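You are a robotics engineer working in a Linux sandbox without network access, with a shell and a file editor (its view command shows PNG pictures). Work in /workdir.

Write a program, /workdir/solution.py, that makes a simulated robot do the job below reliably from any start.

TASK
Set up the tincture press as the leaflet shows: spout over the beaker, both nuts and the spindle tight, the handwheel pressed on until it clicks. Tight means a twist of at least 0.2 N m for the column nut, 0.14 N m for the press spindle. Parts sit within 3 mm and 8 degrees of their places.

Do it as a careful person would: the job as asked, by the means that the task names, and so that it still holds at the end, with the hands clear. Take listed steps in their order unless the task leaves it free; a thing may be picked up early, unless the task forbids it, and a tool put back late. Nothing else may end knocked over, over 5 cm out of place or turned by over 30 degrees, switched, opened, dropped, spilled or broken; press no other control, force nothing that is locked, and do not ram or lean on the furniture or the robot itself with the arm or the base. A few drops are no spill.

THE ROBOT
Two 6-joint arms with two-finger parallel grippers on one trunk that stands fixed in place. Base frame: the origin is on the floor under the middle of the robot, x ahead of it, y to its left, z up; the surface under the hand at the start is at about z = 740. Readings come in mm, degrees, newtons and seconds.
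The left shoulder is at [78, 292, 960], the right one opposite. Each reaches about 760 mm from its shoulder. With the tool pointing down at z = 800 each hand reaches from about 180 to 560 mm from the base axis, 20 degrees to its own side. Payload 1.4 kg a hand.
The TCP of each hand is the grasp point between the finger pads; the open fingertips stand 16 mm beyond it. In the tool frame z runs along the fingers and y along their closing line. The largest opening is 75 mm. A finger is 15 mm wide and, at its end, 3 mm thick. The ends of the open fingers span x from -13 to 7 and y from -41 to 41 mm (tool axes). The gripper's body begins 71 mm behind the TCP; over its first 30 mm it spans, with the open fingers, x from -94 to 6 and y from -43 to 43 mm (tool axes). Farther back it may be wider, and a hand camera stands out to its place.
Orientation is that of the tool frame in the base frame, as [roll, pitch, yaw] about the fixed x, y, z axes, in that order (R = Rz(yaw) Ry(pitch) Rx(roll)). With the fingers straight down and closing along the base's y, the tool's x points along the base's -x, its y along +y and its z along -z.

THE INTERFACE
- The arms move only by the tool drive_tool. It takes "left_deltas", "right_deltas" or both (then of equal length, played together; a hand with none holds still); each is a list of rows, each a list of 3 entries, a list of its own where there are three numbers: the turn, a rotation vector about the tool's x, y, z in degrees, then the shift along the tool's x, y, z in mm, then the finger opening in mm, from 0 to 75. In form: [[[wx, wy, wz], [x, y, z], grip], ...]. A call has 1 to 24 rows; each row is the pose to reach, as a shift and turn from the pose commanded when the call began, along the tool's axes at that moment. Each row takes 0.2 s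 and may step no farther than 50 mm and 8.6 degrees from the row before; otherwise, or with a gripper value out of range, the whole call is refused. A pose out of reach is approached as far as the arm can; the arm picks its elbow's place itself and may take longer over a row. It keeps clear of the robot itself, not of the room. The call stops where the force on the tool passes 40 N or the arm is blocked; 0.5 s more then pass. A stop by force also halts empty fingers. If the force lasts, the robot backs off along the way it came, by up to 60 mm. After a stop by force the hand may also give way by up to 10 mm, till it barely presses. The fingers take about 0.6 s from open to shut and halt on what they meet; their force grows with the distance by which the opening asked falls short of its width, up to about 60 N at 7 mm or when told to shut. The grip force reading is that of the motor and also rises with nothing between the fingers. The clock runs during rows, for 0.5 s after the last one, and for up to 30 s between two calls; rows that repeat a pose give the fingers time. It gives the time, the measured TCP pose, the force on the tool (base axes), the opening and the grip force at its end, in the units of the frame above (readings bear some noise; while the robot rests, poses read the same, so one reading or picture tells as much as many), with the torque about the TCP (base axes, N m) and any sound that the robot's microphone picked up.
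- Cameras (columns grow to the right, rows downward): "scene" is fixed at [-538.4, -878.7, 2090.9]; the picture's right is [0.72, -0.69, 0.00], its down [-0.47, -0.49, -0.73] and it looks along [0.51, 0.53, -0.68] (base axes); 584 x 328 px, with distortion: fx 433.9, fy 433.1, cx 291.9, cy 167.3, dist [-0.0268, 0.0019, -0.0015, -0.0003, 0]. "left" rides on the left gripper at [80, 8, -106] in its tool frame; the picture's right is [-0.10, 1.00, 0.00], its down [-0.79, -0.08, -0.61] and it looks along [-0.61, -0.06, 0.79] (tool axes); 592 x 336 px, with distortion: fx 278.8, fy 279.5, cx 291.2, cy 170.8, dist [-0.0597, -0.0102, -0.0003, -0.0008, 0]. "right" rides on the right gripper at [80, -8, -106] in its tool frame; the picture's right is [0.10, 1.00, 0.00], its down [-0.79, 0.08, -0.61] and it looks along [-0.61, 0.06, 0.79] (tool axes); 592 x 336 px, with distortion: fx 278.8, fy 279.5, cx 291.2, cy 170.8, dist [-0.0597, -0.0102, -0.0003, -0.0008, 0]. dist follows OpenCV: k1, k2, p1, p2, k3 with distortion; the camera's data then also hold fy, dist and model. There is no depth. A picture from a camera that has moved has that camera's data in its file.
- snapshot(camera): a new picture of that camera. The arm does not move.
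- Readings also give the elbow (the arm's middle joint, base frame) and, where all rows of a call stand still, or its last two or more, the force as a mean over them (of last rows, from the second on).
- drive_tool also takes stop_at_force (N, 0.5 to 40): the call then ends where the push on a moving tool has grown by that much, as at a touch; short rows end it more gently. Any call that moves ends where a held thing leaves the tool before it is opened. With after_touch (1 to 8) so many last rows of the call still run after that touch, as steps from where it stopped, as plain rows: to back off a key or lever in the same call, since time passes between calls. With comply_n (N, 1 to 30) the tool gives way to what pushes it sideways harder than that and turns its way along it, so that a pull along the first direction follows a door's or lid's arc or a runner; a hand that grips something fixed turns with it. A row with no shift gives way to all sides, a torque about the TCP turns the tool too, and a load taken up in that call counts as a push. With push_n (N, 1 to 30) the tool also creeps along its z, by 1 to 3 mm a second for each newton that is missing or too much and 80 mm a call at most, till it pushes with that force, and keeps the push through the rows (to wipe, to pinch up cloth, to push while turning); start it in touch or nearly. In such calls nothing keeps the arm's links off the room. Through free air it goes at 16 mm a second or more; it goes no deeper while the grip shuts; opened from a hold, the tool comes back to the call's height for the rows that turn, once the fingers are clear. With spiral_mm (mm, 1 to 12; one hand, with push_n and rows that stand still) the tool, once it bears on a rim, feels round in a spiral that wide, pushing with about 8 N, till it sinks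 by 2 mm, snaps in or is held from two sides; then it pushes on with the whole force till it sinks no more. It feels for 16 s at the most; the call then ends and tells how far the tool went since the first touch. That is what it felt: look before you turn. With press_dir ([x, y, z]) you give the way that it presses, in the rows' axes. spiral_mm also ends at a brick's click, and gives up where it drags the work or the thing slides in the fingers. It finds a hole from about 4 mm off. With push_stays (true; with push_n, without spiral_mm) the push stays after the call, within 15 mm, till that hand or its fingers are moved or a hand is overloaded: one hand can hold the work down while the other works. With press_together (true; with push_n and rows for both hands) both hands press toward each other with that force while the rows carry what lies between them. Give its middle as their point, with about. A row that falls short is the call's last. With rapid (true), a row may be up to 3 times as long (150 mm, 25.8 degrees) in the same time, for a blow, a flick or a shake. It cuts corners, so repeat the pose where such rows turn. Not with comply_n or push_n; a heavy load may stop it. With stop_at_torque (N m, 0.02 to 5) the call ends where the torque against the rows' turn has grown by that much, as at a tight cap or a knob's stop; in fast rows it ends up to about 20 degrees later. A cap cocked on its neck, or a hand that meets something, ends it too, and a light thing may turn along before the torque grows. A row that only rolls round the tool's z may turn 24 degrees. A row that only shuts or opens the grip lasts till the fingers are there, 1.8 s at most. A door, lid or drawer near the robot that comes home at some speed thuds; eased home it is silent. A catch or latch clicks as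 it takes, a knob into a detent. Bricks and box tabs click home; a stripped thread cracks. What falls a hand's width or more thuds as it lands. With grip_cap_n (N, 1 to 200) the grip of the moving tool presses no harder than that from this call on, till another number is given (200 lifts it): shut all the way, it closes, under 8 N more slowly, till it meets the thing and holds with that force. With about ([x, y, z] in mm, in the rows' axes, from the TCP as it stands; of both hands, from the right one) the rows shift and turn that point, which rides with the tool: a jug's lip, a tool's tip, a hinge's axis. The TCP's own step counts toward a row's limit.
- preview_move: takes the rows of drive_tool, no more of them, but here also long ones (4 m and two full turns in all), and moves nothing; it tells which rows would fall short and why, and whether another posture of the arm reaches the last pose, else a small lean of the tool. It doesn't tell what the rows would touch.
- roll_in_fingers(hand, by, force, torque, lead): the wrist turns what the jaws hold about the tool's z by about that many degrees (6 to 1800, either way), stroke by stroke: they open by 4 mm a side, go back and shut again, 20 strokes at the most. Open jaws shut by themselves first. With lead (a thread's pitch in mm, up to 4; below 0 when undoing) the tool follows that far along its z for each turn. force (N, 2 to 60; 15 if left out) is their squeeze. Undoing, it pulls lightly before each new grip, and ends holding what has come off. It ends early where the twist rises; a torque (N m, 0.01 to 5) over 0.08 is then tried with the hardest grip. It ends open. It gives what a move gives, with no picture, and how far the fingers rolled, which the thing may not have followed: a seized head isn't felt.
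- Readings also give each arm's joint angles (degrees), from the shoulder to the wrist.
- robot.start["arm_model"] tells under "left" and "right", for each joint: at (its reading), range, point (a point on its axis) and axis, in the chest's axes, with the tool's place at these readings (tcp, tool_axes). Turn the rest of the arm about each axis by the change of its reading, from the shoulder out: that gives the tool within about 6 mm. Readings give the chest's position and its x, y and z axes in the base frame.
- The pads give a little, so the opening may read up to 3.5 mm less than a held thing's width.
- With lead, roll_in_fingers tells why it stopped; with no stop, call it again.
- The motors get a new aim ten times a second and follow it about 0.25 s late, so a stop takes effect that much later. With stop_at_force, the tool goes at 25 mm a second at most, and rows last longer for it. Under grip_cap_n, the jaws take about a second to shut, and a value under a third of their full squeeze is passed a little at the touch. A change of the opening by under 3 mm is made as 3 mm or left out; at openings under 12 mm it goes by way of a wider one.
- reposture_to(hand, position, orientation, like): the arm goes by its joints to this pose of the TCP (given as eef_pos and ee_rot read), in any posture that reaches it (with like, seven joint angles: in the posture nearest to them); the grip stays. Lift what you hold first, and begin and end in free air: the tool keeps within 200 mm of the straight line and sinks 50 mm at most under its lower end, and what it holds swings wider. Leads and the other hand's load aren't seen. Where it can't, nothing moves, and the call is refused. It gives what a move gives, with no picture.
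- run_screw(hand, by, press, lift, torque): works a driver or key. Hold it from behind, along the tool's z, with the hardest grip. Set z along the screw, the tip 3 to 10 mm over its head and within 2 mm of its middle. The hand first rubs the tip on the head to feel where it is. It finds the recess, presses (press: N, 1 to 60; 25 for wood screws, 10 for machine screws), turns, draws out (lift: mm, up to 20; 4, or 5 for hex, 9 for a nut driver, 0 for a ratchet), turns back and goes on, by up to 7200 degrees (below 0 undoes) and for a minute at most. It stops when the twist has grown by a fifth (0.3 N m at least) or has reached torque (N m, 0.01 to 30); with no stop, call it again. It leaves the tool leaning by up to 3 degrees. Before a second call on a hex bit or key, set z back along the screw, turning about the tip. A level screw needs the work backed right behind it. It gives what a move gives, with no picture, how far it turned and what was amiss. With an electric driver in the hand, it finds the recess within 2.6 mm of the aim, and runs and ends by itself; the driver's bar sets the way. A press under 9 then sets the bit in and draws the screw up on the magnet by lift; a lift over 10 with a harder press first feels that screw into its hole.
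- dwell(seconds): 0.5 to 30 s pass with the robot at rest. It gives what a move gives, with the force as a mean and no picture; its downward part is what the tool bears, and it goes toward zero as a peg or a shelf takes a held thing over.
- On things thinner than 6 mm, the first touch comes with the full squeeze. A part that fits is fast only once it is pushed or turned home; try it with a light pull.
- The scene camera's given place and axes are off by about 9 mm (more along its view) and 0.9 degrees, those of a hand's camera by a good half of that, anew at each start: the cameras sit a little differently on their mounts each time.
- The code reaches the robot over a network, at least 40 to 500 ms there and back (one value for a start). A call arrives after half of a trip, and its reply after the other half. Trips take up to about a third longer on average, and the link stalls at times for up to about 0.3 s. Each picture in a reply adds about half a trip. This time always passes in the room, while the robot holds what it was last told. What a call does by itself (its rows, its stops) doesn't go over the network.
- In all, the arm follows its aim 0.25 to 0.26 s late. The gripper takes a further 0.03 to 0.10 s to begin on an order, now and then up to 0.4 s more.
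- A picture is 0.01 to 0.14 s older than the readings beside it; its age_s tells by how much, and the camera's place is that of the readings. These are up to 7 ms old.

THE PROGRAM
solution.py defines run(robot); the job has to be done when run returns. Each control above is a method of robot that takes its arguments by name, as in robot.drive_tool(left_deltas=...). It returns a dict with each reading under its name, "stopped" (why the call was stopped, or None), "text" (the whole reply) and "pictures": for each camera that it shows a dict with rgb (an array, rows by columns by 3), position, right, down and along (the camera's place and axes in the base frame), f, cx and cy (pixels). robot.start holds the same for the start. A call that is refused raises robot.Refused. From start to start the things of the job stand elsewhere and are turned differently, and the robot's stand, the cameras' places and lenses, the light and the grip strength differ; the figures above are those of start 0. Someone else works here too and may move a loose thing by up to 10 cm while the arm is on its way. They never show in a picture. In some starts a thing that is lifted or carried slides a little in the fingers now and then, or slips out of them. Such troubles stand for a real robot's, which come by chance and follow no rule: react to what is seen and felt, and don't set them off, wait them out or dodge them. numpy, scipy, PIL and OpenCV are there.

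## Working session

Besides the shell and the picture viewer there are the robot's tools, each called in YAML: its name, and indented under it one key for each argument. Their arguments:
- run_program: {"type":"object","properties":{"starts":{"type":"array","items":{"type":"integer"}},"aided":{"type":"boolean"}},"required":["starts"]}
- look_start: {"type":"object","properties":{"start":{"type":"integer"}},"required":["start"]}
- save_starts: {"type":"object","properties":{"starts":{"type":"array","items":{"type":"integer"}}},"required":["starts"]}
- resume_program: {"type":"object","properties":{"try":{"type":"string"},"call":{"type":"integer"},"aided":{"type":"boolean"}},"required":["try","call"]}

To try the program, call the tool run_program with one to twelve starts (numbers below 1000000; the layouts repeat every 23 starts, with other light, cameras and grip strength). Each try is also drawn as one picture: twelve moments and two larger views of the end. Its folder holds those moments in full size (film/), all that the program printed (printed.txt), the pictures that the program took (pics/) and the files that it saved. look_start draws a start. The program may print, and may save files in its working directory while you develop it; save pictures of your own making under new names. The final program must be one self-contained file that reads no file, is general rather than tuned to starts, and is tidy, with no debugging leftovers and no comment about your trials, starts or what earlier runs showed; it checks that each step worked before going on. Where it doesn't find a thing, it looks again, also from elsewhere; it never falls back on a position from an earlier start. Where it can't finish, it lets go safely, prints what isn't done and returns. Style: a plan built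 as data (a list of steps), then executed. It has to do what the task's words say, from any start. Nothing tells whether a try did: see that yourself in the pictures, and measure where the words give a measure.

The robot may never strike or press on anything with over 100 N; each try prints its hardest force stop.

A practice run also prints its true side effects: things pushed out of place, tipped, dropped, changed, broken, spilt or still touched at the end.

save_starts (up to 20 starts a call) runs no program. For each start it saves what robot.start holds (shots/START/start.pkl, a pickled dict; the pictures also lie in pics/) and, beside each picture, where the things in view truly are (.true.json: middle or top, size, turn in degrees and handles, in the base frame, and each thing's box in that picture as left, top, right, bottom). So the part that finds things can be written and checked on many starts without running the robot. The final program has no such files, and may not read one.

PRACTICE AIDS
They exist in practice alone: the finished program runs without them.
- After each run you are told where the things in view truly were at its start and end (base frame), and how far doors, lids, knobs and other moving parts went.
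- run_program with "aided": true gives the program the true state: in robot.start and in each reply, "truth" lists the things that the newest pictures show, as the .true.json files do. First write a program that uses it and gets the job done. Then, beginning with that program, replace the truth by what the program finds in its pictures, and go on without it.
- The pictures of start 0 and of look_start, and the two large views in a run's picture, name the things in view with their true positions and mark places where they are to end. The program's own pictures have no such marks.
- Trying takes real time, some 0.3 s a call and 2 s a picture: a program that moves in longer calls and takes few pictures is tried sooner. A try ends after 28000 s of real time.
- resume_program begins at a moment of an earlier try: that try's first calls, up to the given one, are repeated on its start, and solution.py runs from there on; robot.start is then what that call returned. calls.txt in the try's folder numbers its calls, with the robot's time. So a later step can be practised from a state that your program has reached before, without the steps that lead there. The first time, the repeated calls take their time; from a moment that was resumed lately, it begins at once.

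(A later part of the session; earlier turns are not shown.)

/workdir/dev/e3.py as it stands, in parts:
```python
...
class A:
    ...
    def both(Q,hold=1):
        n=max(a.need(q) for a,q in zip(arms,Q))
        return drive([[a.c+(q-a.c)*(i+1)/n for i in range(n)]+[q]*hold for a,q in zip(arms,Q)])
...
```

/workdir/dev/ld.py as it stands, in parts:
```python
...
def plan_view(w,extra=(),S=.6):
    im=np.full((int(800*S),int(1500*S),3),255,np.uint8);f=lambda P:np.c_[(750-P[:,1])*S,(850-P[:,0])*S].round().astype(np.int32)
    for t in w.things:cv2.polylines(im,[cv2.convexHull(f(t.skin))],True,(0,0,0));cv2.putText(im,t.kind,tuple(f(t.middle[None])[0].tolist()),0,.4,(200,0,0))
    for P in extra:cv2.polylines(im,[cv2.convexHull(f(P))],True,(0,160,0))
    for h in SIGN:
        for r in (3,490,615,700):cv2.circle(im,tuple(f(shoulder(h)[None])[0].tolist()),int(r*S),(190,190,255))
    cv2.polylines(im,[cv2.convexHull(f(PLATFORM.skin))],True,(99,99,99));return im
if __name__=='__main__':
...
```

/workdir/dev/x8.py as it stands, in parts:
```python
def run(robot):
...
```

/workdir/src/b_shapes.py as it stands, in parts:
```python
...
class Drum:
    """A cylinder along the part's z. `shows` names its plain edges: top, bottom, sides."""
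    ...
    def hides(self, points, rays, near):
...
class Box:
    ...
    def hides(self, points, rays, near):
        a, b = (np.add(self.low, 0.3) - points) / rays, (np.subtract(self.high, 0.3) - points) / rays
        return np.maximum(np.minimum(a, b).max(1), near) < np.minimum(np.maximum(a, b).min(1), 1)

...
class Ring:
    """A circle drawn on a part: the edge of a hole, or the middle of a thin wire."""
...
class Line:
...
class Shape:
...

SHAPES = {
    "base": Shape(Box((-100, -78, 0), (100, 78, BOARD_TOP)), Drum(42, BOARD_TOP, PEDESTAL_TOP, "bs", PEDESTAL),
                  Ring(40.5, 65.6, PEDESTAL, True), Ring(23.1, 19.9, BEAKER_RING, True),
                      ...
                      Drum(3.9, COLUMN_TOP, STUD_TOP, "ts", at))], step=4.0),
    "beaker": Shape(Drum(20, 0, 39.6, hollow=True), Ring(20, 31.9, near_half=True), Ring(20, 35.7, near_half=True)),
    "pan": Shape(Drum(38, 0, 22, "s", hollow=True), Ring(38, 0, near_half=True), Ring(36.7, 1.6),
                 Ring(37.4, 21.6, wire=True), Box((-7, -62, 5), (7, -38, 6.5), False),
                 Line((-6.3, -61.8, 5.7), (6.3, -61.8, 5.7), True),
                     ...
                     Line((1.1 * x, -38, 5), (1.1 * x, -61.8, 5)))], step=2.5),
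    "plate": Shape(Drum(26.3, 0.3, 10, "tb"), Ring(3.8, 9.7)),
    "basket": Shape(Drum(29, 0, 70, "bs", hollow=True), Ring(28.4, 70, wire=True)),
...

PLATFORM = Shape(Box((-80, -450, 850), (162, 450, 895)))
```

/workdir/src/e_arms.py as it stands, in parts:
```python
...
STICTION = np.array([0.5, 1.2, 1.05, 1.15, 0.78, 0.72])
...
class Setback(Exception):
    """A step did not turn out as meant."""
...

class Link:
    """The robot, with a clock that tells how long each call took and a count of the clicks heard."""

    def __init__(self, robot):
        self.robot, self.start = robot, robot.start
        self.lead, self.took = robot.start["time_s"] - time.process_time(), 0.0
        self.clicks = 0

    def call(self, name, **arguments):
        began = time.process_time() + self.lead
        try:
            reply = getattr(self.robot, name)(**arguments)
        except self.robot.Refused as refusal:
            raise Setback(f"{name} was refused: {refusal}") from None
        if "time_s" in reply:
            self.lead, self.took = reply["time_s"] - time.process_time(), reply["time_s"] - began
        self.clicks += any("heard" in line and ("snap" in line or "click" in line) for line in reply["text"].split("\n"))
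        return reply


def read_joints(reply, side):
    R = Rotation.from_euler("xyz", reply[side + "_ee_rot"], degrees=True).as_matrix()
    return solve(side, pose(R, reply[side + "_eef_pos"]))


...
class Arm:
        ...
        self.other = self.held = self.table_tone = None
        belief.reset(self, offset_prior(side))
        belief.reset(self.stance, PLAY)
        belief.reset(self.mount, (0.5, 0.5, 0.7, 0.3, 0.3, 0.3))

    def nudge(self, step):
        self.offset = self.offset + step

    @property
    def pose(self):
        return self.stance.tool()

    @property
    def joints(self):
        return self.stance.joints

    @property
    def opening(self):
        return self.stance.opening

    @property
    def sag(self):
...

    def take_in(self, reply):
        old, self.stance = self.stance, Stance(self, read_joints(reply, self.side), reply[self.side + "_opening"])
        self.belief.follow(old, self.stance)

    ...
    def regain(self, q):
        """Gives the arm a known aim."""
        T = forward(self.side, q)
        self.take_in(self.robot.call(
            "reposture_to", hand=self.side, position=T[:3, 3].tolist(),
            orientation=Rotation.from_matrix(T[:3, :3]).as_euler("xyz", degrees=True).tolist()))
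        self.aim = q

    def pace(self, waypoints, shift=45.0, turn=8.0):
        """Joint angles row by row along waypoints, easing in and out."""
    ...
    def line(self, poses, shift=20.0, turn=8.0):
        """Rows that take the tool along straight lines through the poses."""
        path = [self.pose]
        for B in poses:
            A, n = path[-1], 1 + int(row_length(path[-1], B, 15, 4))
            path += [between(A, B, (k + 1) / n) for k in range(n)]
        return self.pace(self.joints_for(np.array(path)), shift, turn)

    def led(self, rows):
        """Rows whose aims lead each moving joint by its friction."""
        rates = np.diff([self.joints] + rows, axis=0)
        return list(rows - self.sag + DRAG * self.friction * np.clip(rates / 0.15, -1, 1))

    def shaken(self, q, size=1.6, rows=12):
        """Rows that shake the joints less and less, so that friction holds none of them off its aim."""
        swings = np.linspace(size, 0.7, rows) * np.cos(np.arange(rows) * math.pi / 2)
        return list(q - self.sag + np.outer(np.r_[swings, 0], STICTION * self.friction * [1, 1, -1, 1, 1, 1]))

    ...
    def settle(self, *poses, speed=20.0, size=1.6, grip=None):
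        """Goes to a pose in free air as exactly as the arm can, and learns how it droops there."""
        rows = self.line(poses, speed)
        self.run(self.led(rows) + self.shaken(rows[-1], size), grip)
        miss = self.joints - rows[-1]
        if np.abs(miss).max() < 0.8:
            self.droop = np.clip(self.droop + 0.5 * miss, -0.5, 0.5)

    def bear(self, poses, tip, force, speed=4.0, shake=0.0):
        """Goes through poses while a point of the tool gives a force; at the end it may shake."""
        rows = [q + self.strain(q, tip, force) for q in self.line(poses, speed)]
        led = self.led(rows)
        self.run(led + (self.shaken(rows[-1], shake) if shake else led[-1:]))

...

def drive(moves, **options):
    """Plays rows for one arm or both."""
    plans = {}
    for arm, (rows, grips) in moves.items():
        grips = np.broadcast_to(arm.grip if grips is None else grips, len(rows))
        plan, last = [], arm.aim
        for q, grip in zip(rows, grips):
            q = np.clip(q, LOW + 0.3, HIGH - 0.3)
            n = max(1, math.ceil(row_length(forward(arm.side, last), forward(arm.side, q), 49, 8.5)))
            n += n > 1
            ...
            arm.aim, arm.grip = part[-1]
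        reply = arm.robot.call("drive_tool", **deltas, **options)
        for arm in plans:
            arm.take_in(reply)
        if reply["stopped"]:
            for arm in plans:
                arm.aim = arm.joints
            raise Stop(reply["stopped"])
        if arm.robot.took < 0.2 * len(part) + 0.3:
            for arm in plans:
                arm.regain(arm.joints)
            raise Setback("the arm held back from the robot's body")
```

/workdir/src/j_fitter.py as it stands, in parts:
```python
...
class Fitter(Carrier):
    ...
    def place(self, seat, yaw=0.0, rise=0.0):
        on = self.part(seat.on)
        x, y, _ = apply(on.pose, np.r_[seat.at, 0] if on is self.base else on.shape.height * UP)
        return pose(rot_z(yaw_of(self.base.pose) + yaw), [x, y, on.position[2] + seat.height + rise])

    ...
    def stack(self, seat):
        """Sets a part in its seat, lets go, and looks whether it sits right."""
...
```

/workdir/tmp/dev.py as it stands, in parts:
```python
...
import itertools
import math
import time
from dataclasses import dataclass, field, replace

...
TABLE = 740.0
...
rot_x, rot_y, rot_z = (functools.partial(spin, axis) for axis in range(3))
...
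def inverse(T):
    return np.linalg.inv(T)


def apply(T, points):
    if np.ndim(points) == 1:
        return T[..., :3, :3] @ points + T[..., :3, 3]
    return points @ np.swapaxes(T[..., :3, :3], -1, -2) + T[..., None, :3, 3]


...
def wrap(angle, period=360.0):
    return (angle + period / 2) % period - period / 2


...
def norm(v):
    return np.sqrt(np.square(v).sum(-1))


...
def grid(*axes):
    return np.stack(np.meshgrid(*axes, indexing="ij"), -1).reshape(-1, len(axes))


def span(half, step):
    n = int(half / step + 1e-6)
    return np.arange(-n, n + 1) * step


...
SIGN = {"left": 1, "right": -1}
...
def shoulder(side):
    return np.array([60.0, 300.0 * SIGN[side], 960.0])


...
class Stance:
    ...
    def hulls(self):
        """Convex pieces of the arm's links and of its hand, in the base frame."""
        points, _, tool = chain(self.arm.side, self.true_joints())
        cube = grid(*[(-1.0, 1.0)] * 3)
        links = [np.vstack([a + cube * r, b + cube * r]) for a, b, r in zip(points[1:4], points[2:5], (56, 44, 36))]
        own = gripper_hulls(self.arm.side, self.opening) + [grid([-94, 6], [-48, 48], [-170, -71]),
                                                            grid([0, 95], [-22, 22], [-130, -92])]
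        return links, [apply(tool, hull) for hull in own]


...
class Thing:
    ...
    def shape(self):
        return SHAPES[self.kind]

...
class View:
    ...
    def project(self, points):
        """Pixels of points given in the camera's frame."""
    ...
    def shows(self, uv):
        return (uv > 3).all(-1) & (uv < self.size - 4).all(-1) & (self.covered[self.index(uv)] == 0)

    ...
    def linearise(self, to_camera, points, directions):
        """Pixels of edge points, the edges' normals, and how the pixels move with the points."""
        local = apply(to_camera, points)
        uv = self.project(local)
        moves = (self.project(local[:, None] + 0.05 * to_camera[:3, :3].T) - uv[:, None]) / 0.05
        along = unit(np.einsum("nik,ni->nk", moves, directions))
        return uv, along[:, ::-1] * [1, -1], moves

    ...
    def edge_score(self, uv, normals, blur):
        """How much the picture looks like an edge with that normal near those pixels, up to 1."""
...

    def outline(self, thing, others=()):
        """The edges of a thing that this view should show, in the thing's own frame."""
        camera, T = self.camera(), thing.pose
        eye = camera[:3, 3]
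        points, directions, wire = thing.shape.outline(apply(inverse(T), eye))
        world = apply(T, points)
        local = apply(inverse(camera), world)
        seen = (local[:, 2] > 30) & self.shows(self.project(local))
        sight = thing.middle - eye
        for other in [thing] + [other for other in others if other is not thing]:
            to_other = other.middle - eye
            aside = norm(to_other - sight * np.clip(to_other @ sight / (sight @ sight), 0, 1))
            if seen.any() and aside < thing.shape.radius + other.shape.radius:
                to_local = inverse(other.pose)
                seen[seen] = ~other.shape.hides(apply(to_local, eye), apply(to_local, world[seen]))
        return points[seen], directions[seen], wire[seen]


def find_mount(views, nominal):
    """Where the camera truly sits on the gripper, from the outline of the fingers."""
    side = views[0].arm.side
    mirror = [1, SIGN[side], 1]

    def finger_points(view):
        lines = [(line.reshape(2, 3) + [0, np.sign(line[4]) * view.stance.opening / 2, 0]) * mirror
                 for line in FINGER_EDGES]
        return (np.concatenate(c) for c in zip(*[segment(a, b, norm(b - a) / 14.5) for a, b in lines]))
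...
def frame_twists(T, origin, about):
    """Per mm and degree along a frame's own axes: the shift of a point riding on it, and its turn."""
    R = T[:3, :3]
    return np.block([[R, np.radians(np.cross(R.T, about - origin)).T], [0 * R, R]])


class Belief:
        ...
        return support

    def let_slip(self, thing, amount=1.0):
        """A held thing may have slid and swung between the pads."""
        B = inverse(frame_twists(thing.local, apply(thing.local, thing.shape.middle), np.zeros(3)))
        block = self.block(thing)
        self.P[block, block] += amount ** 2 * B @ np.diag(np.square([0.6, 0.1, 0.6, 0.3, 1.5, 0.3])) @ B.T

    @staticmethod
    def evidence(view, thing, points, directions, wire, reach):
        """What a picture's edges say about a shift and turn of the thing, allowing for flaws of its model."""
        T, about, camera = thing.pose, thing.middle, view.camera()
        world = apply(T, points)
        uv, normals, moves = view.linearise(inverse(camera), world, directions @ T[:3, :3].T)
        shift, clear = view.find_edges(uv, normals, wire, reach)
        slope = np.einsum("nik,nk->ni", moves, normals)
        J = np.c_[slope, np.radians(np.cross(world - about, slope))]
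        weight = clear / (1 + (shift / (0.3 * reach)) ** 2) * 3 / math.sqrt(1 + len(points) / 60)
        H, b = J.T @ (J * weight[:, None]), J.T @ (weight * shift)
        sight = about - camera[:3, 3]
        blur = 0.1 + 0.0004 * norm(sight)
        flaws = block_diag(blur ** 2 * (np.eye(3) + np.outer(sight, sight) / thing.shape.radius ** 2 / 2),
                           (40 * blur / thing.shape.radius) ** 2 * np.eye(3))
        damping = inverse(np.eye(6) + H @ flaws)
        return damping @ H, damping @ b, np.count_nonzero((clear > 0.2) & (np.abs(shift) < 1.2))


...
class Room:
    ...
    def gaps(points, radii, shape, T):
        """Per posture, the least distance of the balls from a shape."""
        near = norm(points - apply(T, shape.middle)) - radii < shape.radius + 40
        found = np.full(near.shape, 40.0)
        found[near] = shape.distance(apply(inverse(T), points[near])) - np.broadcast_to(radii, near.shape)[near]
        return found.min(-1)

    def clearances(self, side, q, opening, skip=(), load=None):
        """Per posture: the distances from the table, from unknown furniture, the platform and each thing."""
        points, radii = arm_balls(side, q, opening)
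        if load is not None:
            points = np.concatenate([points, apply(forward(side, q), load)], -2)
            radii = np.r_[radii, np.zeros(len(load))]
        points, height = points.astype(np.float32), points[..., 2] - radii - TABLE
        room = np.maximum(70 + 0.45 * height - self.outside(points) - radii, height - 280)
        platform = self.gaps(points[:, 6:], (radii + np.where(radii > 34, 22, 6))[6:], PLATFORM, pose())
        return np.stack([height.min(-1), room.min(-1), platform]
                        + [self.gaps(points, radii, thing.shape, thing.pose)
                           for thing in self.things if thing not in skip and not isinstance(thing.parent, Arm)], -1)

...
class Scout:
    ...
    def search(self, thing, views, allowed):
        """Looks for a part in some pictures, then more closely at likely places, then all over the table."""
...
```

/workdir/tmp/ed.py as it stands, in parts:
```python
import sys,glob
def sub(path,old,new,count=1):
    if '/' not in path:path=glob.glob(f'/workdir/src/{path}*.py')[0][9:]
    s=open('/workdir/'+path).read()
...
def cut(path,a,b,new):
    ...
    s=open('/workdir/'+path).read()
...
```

```bash
cd /workdir; cp -r src old/src_018; cat > tmp/e2.py <<'E'
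from ed import sub,cut
# shapes
sub('b_','''PLATFORM = Shape(Box((-80, -450, 850), (162, 450, 895)))''','''BODY = Shape(Box((-80, -450, 850), (162, 450, 895)), Box((-80, -450, TABLE), (140, 450, 850)),
             *[Drum(58, 895, 1050, at=shoulder(side)[:2]) for side in SIGN])''')
sub('f_','''        platform = self.gaps(points[:, 6:], (radii + np.where(radii > 34, 22, 6))[6:], PLATFORM, pose())
        return np.stack([height.min(-1), room.min(-1), platform]''','''        body = self.gaps(points[:, 8:], (radii + np.where(radii > 34, 14, 8))[8:], BODY, pose())
        return np.stack([height.min(-1), room.min(-1), body]''')
sub('f_','unknown furniture, the platform and each thing','unknown furniture, the body and each thing')
sub('b_','''Shape(Drum(20, 0, 39.6, hollow=True), Ring(20, 31.9, near_half=True), Ring(20, 35.7, near_half=True)),''','''Shape(Drum(20, 0, 39.6, "bs", hollow=True), Ring(20, 31.9), Ring(20, 35.7), step=2.5),''')
cut('b_','''                 Ring(37.4, 21.6, wire=True), Box(''','''    "plate":''','''                 Ring(37.4, 21.6, wire=True), *SPOUT.pieces, step=2.5),
''')
sub('b_','''
SHAPES = {''','''SPOUT = Shape(Box((-7, -62, 5), (7, -38, 6.5), False), Line((-6.3, -61.8, 5.7), (6.3, -61.8, 5.7), True),
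              *[line for x in (-6.3, 6.3) for line in (
                  Line((x, -38, 13.8), (x, -61.8, 13.8), True), Line((x, -61.8, 13.8), (x, -61.8, 5), True),
                  Line((1.1 * x, -38, 5), (1.1 * x, -61.8, 5)))], step=2.0)

SHAPES = {''')
sub('c_','''grid([-94, 6], [-48, 48], [-170, -71])''','''grid([-76, -12], [-32, 32], [-190, -90])''')
sub('c_','''grid([0, 95], [-22, 22], [-130, -92])''','''grid([-20, 98], [-22, 22], [-136, -100])''')
cut('c_','''    def outline(self, thing, others=()):''','''def find_mount''','''    def in_sight(self, points, things):
        """Which of some points that lie close together the picture shows, unhidden by the things."""
        camera = self.camera()
        eye, local = camera[:3, 3], apply(inverse(camera), points)
        seen = (local[:, 2] > 30) & self.shows(self.project(local))
        sight, size = points.mean(0) - eye, norm(points - points.mean(0)).max()
        for thing in things:
            to_thing = thing.middle - eye
            aside = norm(to_thing - sight * np.clip(to_thing @ sight / (sight @ sight), 0, 1))
            if seen.any() and aside < size + thing.shape.radius:
                to_local = inverse(thing.pose)
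                seen[seen] = ~thing.shape.hides(apply(to_local, eye), apply(to_local, points[seen]))
        return seen

    def outline(self, thing, others=()):
        """The edges of a thing that this view should show, in the thing's own frame."""
        T = thing.pose
        points, directions, wire = thing.shape.outline(apply(inverse(T), self.camera()[:3, 3]))
        seen = self.in_sight(apply(T, points), dict.fromkeys([thing, *others]))
        return points[seen], directions[seen], wire[seen]


''')
# belief
cut('d_','''    def let_slip(''','''    @staticmethod''','''    def find_spout(self, views, pan, reach, likely=0.0):
        """Turns the pan to where the pictures show its spout; where they don't, to the likeliest hidden place."""
        turns = span(reach, 1.0)
        points, directions, _ = SPOUT.outline(None)
        T = pan.pose @ pose(rot_z(turns))
        points, directions = apply(T, points).reshape(-1, 3), (directions @ T[:, :3, :3].swapaxes(1, 2)).reshape(-1, 3)
        score = -np.sqrt(np.abs(wrap(turns - likely))) / 8
        for view in views:
            uv, normals, moves = view.linearise(inverse(view.camera()), points, directions)
            merit = (view.edge_score(uv, normals, 1.0) - 0.12) * view.in_sight(points, self.things)
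            score += merit.reshape(len(turns), -1).sum(1) * min(norm(moves).mean(), 1)
        pan.local = pan.local @ pose(rot_z(turns[score.argmax()]))
        return score.max() > 4

    def let_slip(self, thing, amount=1.0):
        """A held thing may have slid, mostly up or down, and swung between the pads."""
        B = inverse(frame_twists(thing.local, apply(thing.local, thing.shape.middle), np.zeros(3)))
        up, block = np.r_[thing.parent.pose[2, :3], 0, 0, 0], self.block(thing)
        spread = np.diag(np.square([0.25, 0.1, 0.25, 0.3, 1.5, 0.3])) + 0.3 * np.outer(up, up)
        self.P[block, block] += amount ** 2 * B @ spread @ B.T

''')
sub('d_','''blur ** 2 * (np.eye(3) + np.outer(sight, sight) / thing.shape.radius ** 2 / 2),''','''blur ** 2 * np.eye(3) + np.outer(sight, sight) * (0.4 / thing.shape.radius) ** 2,''')
# arms
cut('e_','''class Link:''','''def read_joints''','''class Link:
    """The robot, with a count of the clicks that it has heard."""

    def __init__(self, robot):
        self.robot, self.start, self.clicks = robot, robot.start, 0

    def call(self, name, **arguments):
        try:
            reply = getattr(self.robot, name)(**arguments)
        except self.robot.Refused as refusal:
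            raise Setback(f"{name} was refused: {refusal}") from None
        self.clicks += bool(re.search("heard.*(snap|click)", reply["text"]))
        return reply


''')
sub('a_','import math\nimport time\n','import math\nimport re\n')
sub('e_','''    def take_in(self, reply):''','''    @property
    def strayed(self):
        """By how many degrees a joint is farther from its aim than friction accounts for."""
        return (np.abs(self.aim + self.sag - self.joints) - STICTION * self.friction).max()

    def take_in(self, reply):''')
sub('e_','''        """Gives the arm a known aim."""''','''        """Gives the arm a known aim; the last one is lost after a stop, and where the robot shuns its own body."""''')
sub('e_','''        self.aim = q

''','''        self.aim, self.droop = q, np.zeros(6)

''')
cut('e_','''        rows = self.line(poses, speed)
        self.run(self.led(rows) + self.shaken''','''    def bear(''','''        for _ in range(2):
            rows = self.line(poses, speed)
            self.run(self.led(rows) + self.shaken(rows[-1], size), grip)
            miss = self.joints - rows[-1]
            if np.abs(miss).max() < 0.65:
                self.droop = np.clip(self.droop + 0.5 * miss, -0.5, 0.5)
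                return
            self.regain(self.joints)
        if np.abs(miss).max() > 1.2:
            raise Setback("something holds the arm back")

''')
sub('e_','''    def bear(self, poses, tip, force, speed=4.0, shake=0.0):''','''    def bear(self, poses, tip, force, speed=4.0, shake=0.0, turn=8.0, **options):''')
sub('e_','''for q in self.line(poses, speed)]''','''for q in self.line(poses, speed, turn)]''')
sub('e_','''if shake else led[-1:]))''','''if shake else led[-1:]), **options)''')
sub('e_','''def drive(moves, **options):
    """Plays rows for one arm or both."""''','''def drive(moves, free=False, **options):
    """Plays rows for one arm or both. In a free move they are to meet nothing."""''')
sub('e_','''        if arm.robot.took < 0.2 * len(part) + 0.3:
            for arm in plans:
                arm.regain(arm.joints)
            raise Setback("the arm held back from the robot's body")''','''        if free and any(arm.strayed > 2.5 for arm in plans):
            for arm in plans:
                arm.regain(arm.joints)
            raise Setback("something holds the arm back")''')
E
cd tmp; python e2.py; cd ..; sed -i 's/PLATFORM/BODY/g' dev/ld.py dev/mock.py; grep -n "took\|time\.\|PLATFORM" src/*.py dev/mock.py | head; wc -l dev/mock.py; cat dev/mock.py | cut -c1-220
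```

```text
src/j_fitter.py:128:    def insert(self, arm, seat, yaw, took=lambda: True):
src/j_fitter.py:129:        """Puts the held part in its seat, anew until it is in and `took()`. Returns the arms that watch."""
src/j_fitter.py:137:            if self.ease_down(arm, eyes, seat, yaw) and took():
src/j_fitter.py:185:        def took():
src/j_fitter.py:197:        self.insert(arm, seat, first, took)
dev/mock.py:14:        s.start=pickle.load(open(f'/workdir/shots/{L%23}/start.pkl','rb'));s.t=0;s.n=0;s.pics=0;s.q={h:read_joints(s.start,h) for h in SIGN};s.cmd={h:forward(h,s.q[h]) for h in SIGN};s.op={h:75. for h in SIGN};s.held={h:None for h in SIGN};s.things=[];s.said=set();s.cpu=time.process_time();s.on={};s.poke=None;s.snapped=False;s.low=np.zeros(3)
dev/mock.py:34:    def tick(s,dt):s.n+=1;c=time.process_time();s.t+=dt+c-s.cpu;s.cpu=c
dev/mock.py:136:print(f'L{L} t {M.t:.0f} calls {M.n} pics {M.pics} cpu {time.process_time():.0f} not home:',[t.kind for t in M.things if t.kind in HOME and (t.parent is None or M.on.get(t,0)>0.2)],'' if M.snapped else 'no snap')
136 dev/mock.py
# kinematic stand-in for the robot: python dev/mock.py LAYOUT; runs solution.py in tmp/mock/LAYOUT
import os;os.environ['OPENBLAS_NUM_THREADS']=os.environ['OMP_NUM_THREADS']='1'
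import sys,pickle,time,types,numpy as np,cv2;cv2.setNumThreads(1);sys.path.insert(0,'/workdir/dev')
from truth import truth,KIND
L=int(sys.argv[1]);d=f'/workdir/tmp/mock/{L}';os.makedirs(d,exist_ok=True);os.chdir(d)
S=types.ModuleType('S');sys.modules['S']=S;exec(compile(open(os.environ.get('SOL','/workdir/tmp/dev.py')).read(),'/workdir/tmp/dev.py','exec'),S.__dict__);globals().update({k:v for k,v in S.__dict__.items() if k[0]!='_' 
NAME={v:k for k,v in KIND.items()};rng=np.random.default_rng(L)
HOME=dict(beaker=[(0,-45.5,20)],pan=[(0,22,62)],plate=[(0,22,65)],basket=[(0,22,65)],herb=[(0,22,75)],piston=[(0,22,123)],block=[(0,22,148)],bar=[(0,22,178.5)],nut=[(72,22,196.3),(-72,22,196.3)],spindle=[(0,22,163.5)],wh
import warnings;warnings.simplefilter('ignore',UserWarning)
ENTRY=dict(beaker=4,pan=6,plate=12,basket=12,herb=60,piston=12,block=5,bar=26.5,nut=8.7,spindle=37,wheel=10)
class Mock:
    class Refused(Exception):pass
    def __init__(s):
        s.start=pickle.load(open(f'/workdir/shots/{L%23}/start.pkl','rb'));s.t=0;s.n=0;s.pics=0;s.q={h:read_joints(s.start,h) for h in SIGN};s.cmd={h:forward(h,s.q[h]) for h in SIGN};s.op={h:75. for h in SIGN};s.held={h:
        s.mount={h:inverse(s.cmd[h])@picture_pose(s.start['pictures'][h]) for h in SIGN}
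        for k,x,y,yaw in truth(L):
            if k=='leaflet':continue
            T=on_table(x,y,yaw)
            if k=='pan':T=T@pose(p=[0,11.6,0])
            if k=='spindle':T=lying(k,x,y,yaw)
            s.things.append(Thing(k,T))
        s.base=[t for t in s.things if t.kind=='base'][0];s.start['truth']=s.truth();s.victim=rng.choice([t for t in s.things if t.kind in HOME]) if L>=23 else None
    def truth(s):
        o=[]
        for t in s.things:
            T=t.pose;c=apply(T,np.array([0,-11.6,11.])) if t.kind=='pan' else t.middle;o.append(dict(name=NAME[t.kind],centre=c.round().tolist(),yaw=round(float(bearing(-T[:3,2]) if t.kind=='spindle' and tilt_of(T)>45 el
        return o
    def say(s,key,*a):
        if key not in s.said:s.said.add(key);S.note('MOCK',*key,*a)
    def reply(s,text=''):
        r=dict(stopped=None,text=text,time_s=s.t,truth=s.truth())
        for h in SIGN:T=forward(h,s.q[h]);r.update({h+'_eef_pos':T[:3,3].tolist(),h+'_ee_rot':Rotation.from_matrix(T[:3,:3]).as_euler('xyz',degrees=True).tolist(),h+'_opening':s.op[h],h+'_grasp_force':0,h+'_torque':[0,0,
        return r
    def tick(s,dt):s.n+=1;c=time.process_time();s.t+=dt+c-s.cpu;s.cpu=c
    def snapshot(s,camera):
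        s.tick(.4);s.pics+=1;p=dict(s.start['pictures'][camera])
        if camera!='scene':C=forward(camera,s.q[camera])@s.mount[camera];p.update(position=C[:3,3],right=C[:3,0],down=C[:3,1],along=C[:3,2])
        return dict(pictures={camera:p},text='',stopped=None,truth=s.truth())
    def reposture_to(s,hand,position,orientation,like=None):
        s.tick(1);s.go(hand,pose(Rotation.from_euler('xyz',orientation,degrees=True).as_matrix(),position),s.op[hand] if not s.held[hand] else 0);return s.reply()
    def home(s,t):
        p=apply(inverse(s.base.pose),t.position)
        return next((np.array(x) for x in HOME.get(t.kind,[]) if norm(p[:2]-x[:2])<5),None)
    def go(s,h,T,grip):
        s.cmd[h]=T;q=solve(h,T);q0=s.q[h]
        if slack(q)<-6.5:s.say(('beyond reach',h,s.n//5),q.round())
        s.q[h]=np.clip(q,LOW,HIGH)+SAG;H=forward(h,s.q[h]);text='';t=s.held[h][0] if s.held[h] else None
        v=s.victim
        if v is not None and s.n>25 and norm(H[:3,3]-v.middle)<160 and W.tag==v.kind:
            s.victim=None
            for _ in range(99):
                N=shifted(v.pose,rng.uniform(60,100)*heading(rng.uniform(0,360)));P=apply(N,v.shape.skin)
                if on_map(W.w.room.off_table,P).max()<10 and all(o.shape.distance(apply(inverse(o.pose),P)).min()>15 for o in s.things if o is not v):v.local=N;S.note('SOMEONE',v.kind);break
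        if t is not None:
            _,local,width=s.held[h];N=H@local;x=s.home(t)
            if t is s.base:
                c=apply(inverse(local),np.array([0,0,5.]));a=apply(t.pose,c);b=apply(H,np.array([0,0,5.]));t.local=drawn(t.shape,t.pose,c,(b-a)*[1,1,0])
            elif t.kind in('nut','spindle') and x is not None and t.position[2]-TABLE-x[2]<(8.8 if t.kind=='nut' else 20.5) and (t in s.on or N[2,3]<t.position[2]):
                z=s.on.setdefault(t,8.7 if t.kind=='nut' else 20);a=wrap(yaw_of(N)-yaw_of(t.pose));z2=z+a/360*(1.25 if t.kind=='nut' else 5);B=s.base.pose
                s.on[t]=max(z2,0);P=pose(rot_z(yaw_of(N)),apply(B,x+[0,0,s.on[t]]));s.q[h]=solve(h,P@pose(rot_z(6. if z<=0 else 0))@inverse(local));t.parent=s.base;t.local=inverse(B)@P
            else:
                floor=TABLE-apply(N,t.shape.skin)[:,2].min()
                if x is not None and t.position[2]>TABLE+10 and N[2,3]<TABLE+x[2]+ENTRY[t.kind]:
                    floor=TABLE+x[2]-N[2,3];N=pose(rot_z(yaw_of(N)),apply(s.base.pose,x+[0,0,max(0,-floor)]));s.q[h]=solve(h,N@inverse(local))
                elif floor>0:N=raised(N,floor);s.q[h]=solve(h,N@inverse(local))
                t.parent=None;t.local=N
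            if grip>width+1:
                s.held[h]=None;x=s.home(t)
                if t is s.base or t in s.on:pass
                elif x is not None:t.local=pose(rot_z(yaw_of(inverse(s.base.pose)@t.pose)),x);t.parent=s.base
                else:
                    fall=apply(t.pose,t.shape.skin)[:,2].min()-TABLE
                    if fall>8:s.say(('DROPPED',t.kind,s.n),round(fall))
                    t.local=raised(t.pose,-fall) if t.kind=='spindle' else on_table(*t.position[:2],yaw_of(t.pose))
        elif s.op[h]<1:
            tips=apply(H,grid([-8.,0,7],[-3,0,3],[16]));low=tips[tips[:,2]<tips[:,2].min()+.5].mean(0)
            if s.poke and s.poke[0]==h:
                _,t,pt=s.poke;top=apply(t.pose,pt)
                if low[2]>top[2]+1.5:s.poke=None
                else:
                    J=twists(h,q0,top)[:3];C=J@(np.degrees(J).T/1000/STIFFNESS[:,None]);d=low-top;F=np.linalg.solve(C,d);lat=norm(F[:2]);mu=.5*HANDLING[t.kind].weight+.3*max(-F[2],0)
                    if t.parent is None and lat>mu:
                        F[:2]*=mu/lat;F[2]=(d[2]-C[2,:2]@F[:2])/C[2,2];t.local=drawn(t.shape,t.pose,pt,(d-C@F)*[1,1,0])
                    s.q[h]=s.q[h]-np.degrees(J).T@F/1000/STIFFNESS
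                    if t.parent is None:pass
                    elif F[2]<-17 and not s.snapped:s.snapped=True;text='heard: snap\n'
            else:
                for t in sorted(s.things,key=lambda t:t.middle[2]):
                    for pt in np.array(TOUCH_POINTS.get(t.kind,()),float):
                        if norm(apply(t.pose,pt)-s.low)<5 and low[2]-apply(t.pose,pt)[2]<-1:s.poke=(h,t,pt);s.q[h]=q0;low=s.low
            s.low=low
        if s.held[h] is None:
            if grip<s.op[h]-.5:
                ys=np.arange(-s.op[h]/2,s.op[h]/2,.25);pad=np.array([[[x,y,z] for y in ys] for x,z in((0,12),(0,4),(-8,4),(-3,-4),(5,8),(-8,12))])
                for t in sorted(s.things,key=lambda t:t.kind in('base','bar')):
                    hit=ys[(t.shape.distance(apply(inverse(t.pose)@H,pad.reshape(-1,3)))<.1).reshape(6,-1).any(0)]
                    if len(hit) and hit[-1]-hit[0]>grip:
                        grip=hit[-1]-hit[0];s.held[h]=(t,shifted(inverse(H)@t.pose,[0,-(hit[0]+hit[-1])/2*(t.parent is None and t is not s.base),0]),grip);break
            s.op[h]=grip
        P,R=arm_balls(h,s.q[h],s.op[h]);o=[k for k in SIGN if k!=h][0];P2,R2=arm_balls(o,s.q[o],s.op[o]);a,b=R>5,R2>5;tag=W.tag
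        gap=(norm(P[a][:,None]-P2[b])-R[a][:,None]-R2[b]).min()
        if gap<58:s.say(('arms near',tag),round(gap))
        gap=(BODY.distance(P[6:])-R[6:]-np.where(R[6:]>34,16,0)).min()
        if gap<0:s.say(('platform',tag),round(gap))
        for t in s.things:
            if not(s.held[h] and t is s.held[h][0]) and not(s.poke and s.poke[1] is t) and (gap:=(t.shape.distance(apply(inverse(t.pose),P))-R).min())<-1.5 and t.kind!=tag:s.say(('touch',t.kind,tag),round(gap,1))
            m=s.held[h][0] if s.held[h] else s.poke[1] if s.poke else None
            if m and t is not m and t.parent is None and t is not s.base and (t.shape.distance(apply(inverse(t.pose)@m.pose,m.shape.skin)).min()<0 or m.shape.distance(apply(inverse(m.pose),t.skin)).min()<0):s.say(('load 
        return text
    def drive_tool(s,left_deltas=None,right_deltas=None,**k):
        rows={h:r for h,r in(('left',left_deltas),('right',right_deltas)) if r};C={h:s.cmd[h] for h in rows};n=len(next(iter(rows.values())));assert 1<=n<=24;text=''
        for i in range(n):
            for h,r in rows.items():
                T=C[h]@pose(rot(r[i][0]),r[i][1]);assert row_length(s.cmd[h],T,50,8.6)<=1 and 0<=r[i][2]<=75,'row too long';text+=s.go(h,T,r[i][2])
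        s.tick(.2*n+.75);return s.reply(text)
M=Mock()
def adopt(thing,c):
    T=c.pose
    if thing.kind not in('base','bar','pan','rest'):z=thing.pose[:3,2];a=np.cross(z,T[:3,2]);T=pose(rot(np.degrees(a))@thing.pose[:3,:3],T[:3,3])
    elif thing.kind=='bar' and T[:3,0]@thing.pose[:3,0]<0:T=T@pose(rot_z(180))
    return T
def match(self,view,thing,needed=.4,guesses=None):
    if len(view.outline(thing,self.things)[0])<14:return 0.
    c=min([t for t in M.things if t.kind==thing.kind],key=lambda t:norm(t.middle-thing.middle))
    if norm(c.middle-thing.middle)>(14 if thing.kind!='herb' else 25):return .1
    T=adopt(thing,c);thing.local=T if thing.parent is None else inverse(thing.parent.pose)@T;self.reset(thing,np.full(6,.3));return .8
def pick_out(belief,views,thing,allowed):
    for c in M.things:
        if c.kind==thing.kind and c.parent is None and on_map(allowed,c.middle) and not any(o is not thing and o.kind==c.kind and norm(o.middle-c.middle)<15 for o in belief.things) and any(len(v.outline(c,M.things)[0])>=
            belief.put(thing,None,c.pose if thing not in belief.things or thing.kind=='spindle' else adopt(thing,c),np.full(6,.3));thing.support=.8;return True,[]
    return False,[]
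S.Belief.match=match;S.find_mount=lambda views,nominal:nominal;S.line_up=S.table_tone=lambda *a:None;S.pick_out=pick_out;W.keep=bool(os.environ.get('KEEP'))
if os.environ.get('PROF'):
    import cProfile,pstats;pr=cProfile.Profile();pr.runcall(S.run,M);pstats.Stats(pr).sort_stats('cumtime').print_stats(45)
else:S.run(M)
print(f'L{L} t {M.t:.0f} calls {M.n} pics {M.pics} cpu {time.process_time():.0f} not home:',[t.kind for t in M.things if t.kind in HOME and (t.parent is None or M.on.get(t,0)>0.2)],'' if M.snapped else 'no snap')
```

```bash
cd /workdir; ls; wc -l src/*.py; cat mk.sh; cat tmp/ed.py
```

```text
__pycache__
dev
mk.sh
old
pics
runs
shots
solution.py
src
start0
tmp
   186 src/a_geometry.py
   228 src/b_shapes.py
   248 src/c_vision.py
   196 src/d_belief.py
   221 src/e_arms.py
   289 src/f_planning.py
   153 src/g_finding.py
   142 src/h_scout.py
   282 src/i_carrier.py
   285 src/j_fitter.py
    71 src/k_plan.py
  2301 total
# dev build: tmp/dev.py; with "s" as first argument also solution.py
cat src/[a-y]_*.py dev/exp.py > tmp/dev.py; python -m py_compile tmp/dev.py
if [ "$1" = s ]; then shift; cat tmp/dev.py $(for f in "$@"; do echo dev/$f.py; done) > solution.py; python -m py_compile solution.py; fi
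import sys,glob
def sub(path,old,new,count=1):
    if '/' not in path:path=glob.glob(f'/workdir/src/{path}*.py')[0][9:]
    s=open('/workdir/'+path).read()
    if s.count(old)<1:print('MISSING in',path,':',old[:70]);return
    if s.count(old)>1 and count==1:print('AMBIGUOUS in',path,':',old[:70]);return
    open('/workdir/'+path,'w').write(s.replace(old,new))
def cut(path,a,b,new):
    "replace from the start of a up to (not including) b"
    if '/' not in path:path=glob.glob(f'/workdir/src/{path}*.py')[0][9:]
    s=open('/workdir/'+path).read()
    if s.count(a)!=1:print('BAD START in',path,s.count(a),a[:70]);return
    i=s.index(a);j=len(s) if b is None else s.index(b,i+1)
    open('/workdir/'+path,'w').write(s[:i]+new+s[j:])
```

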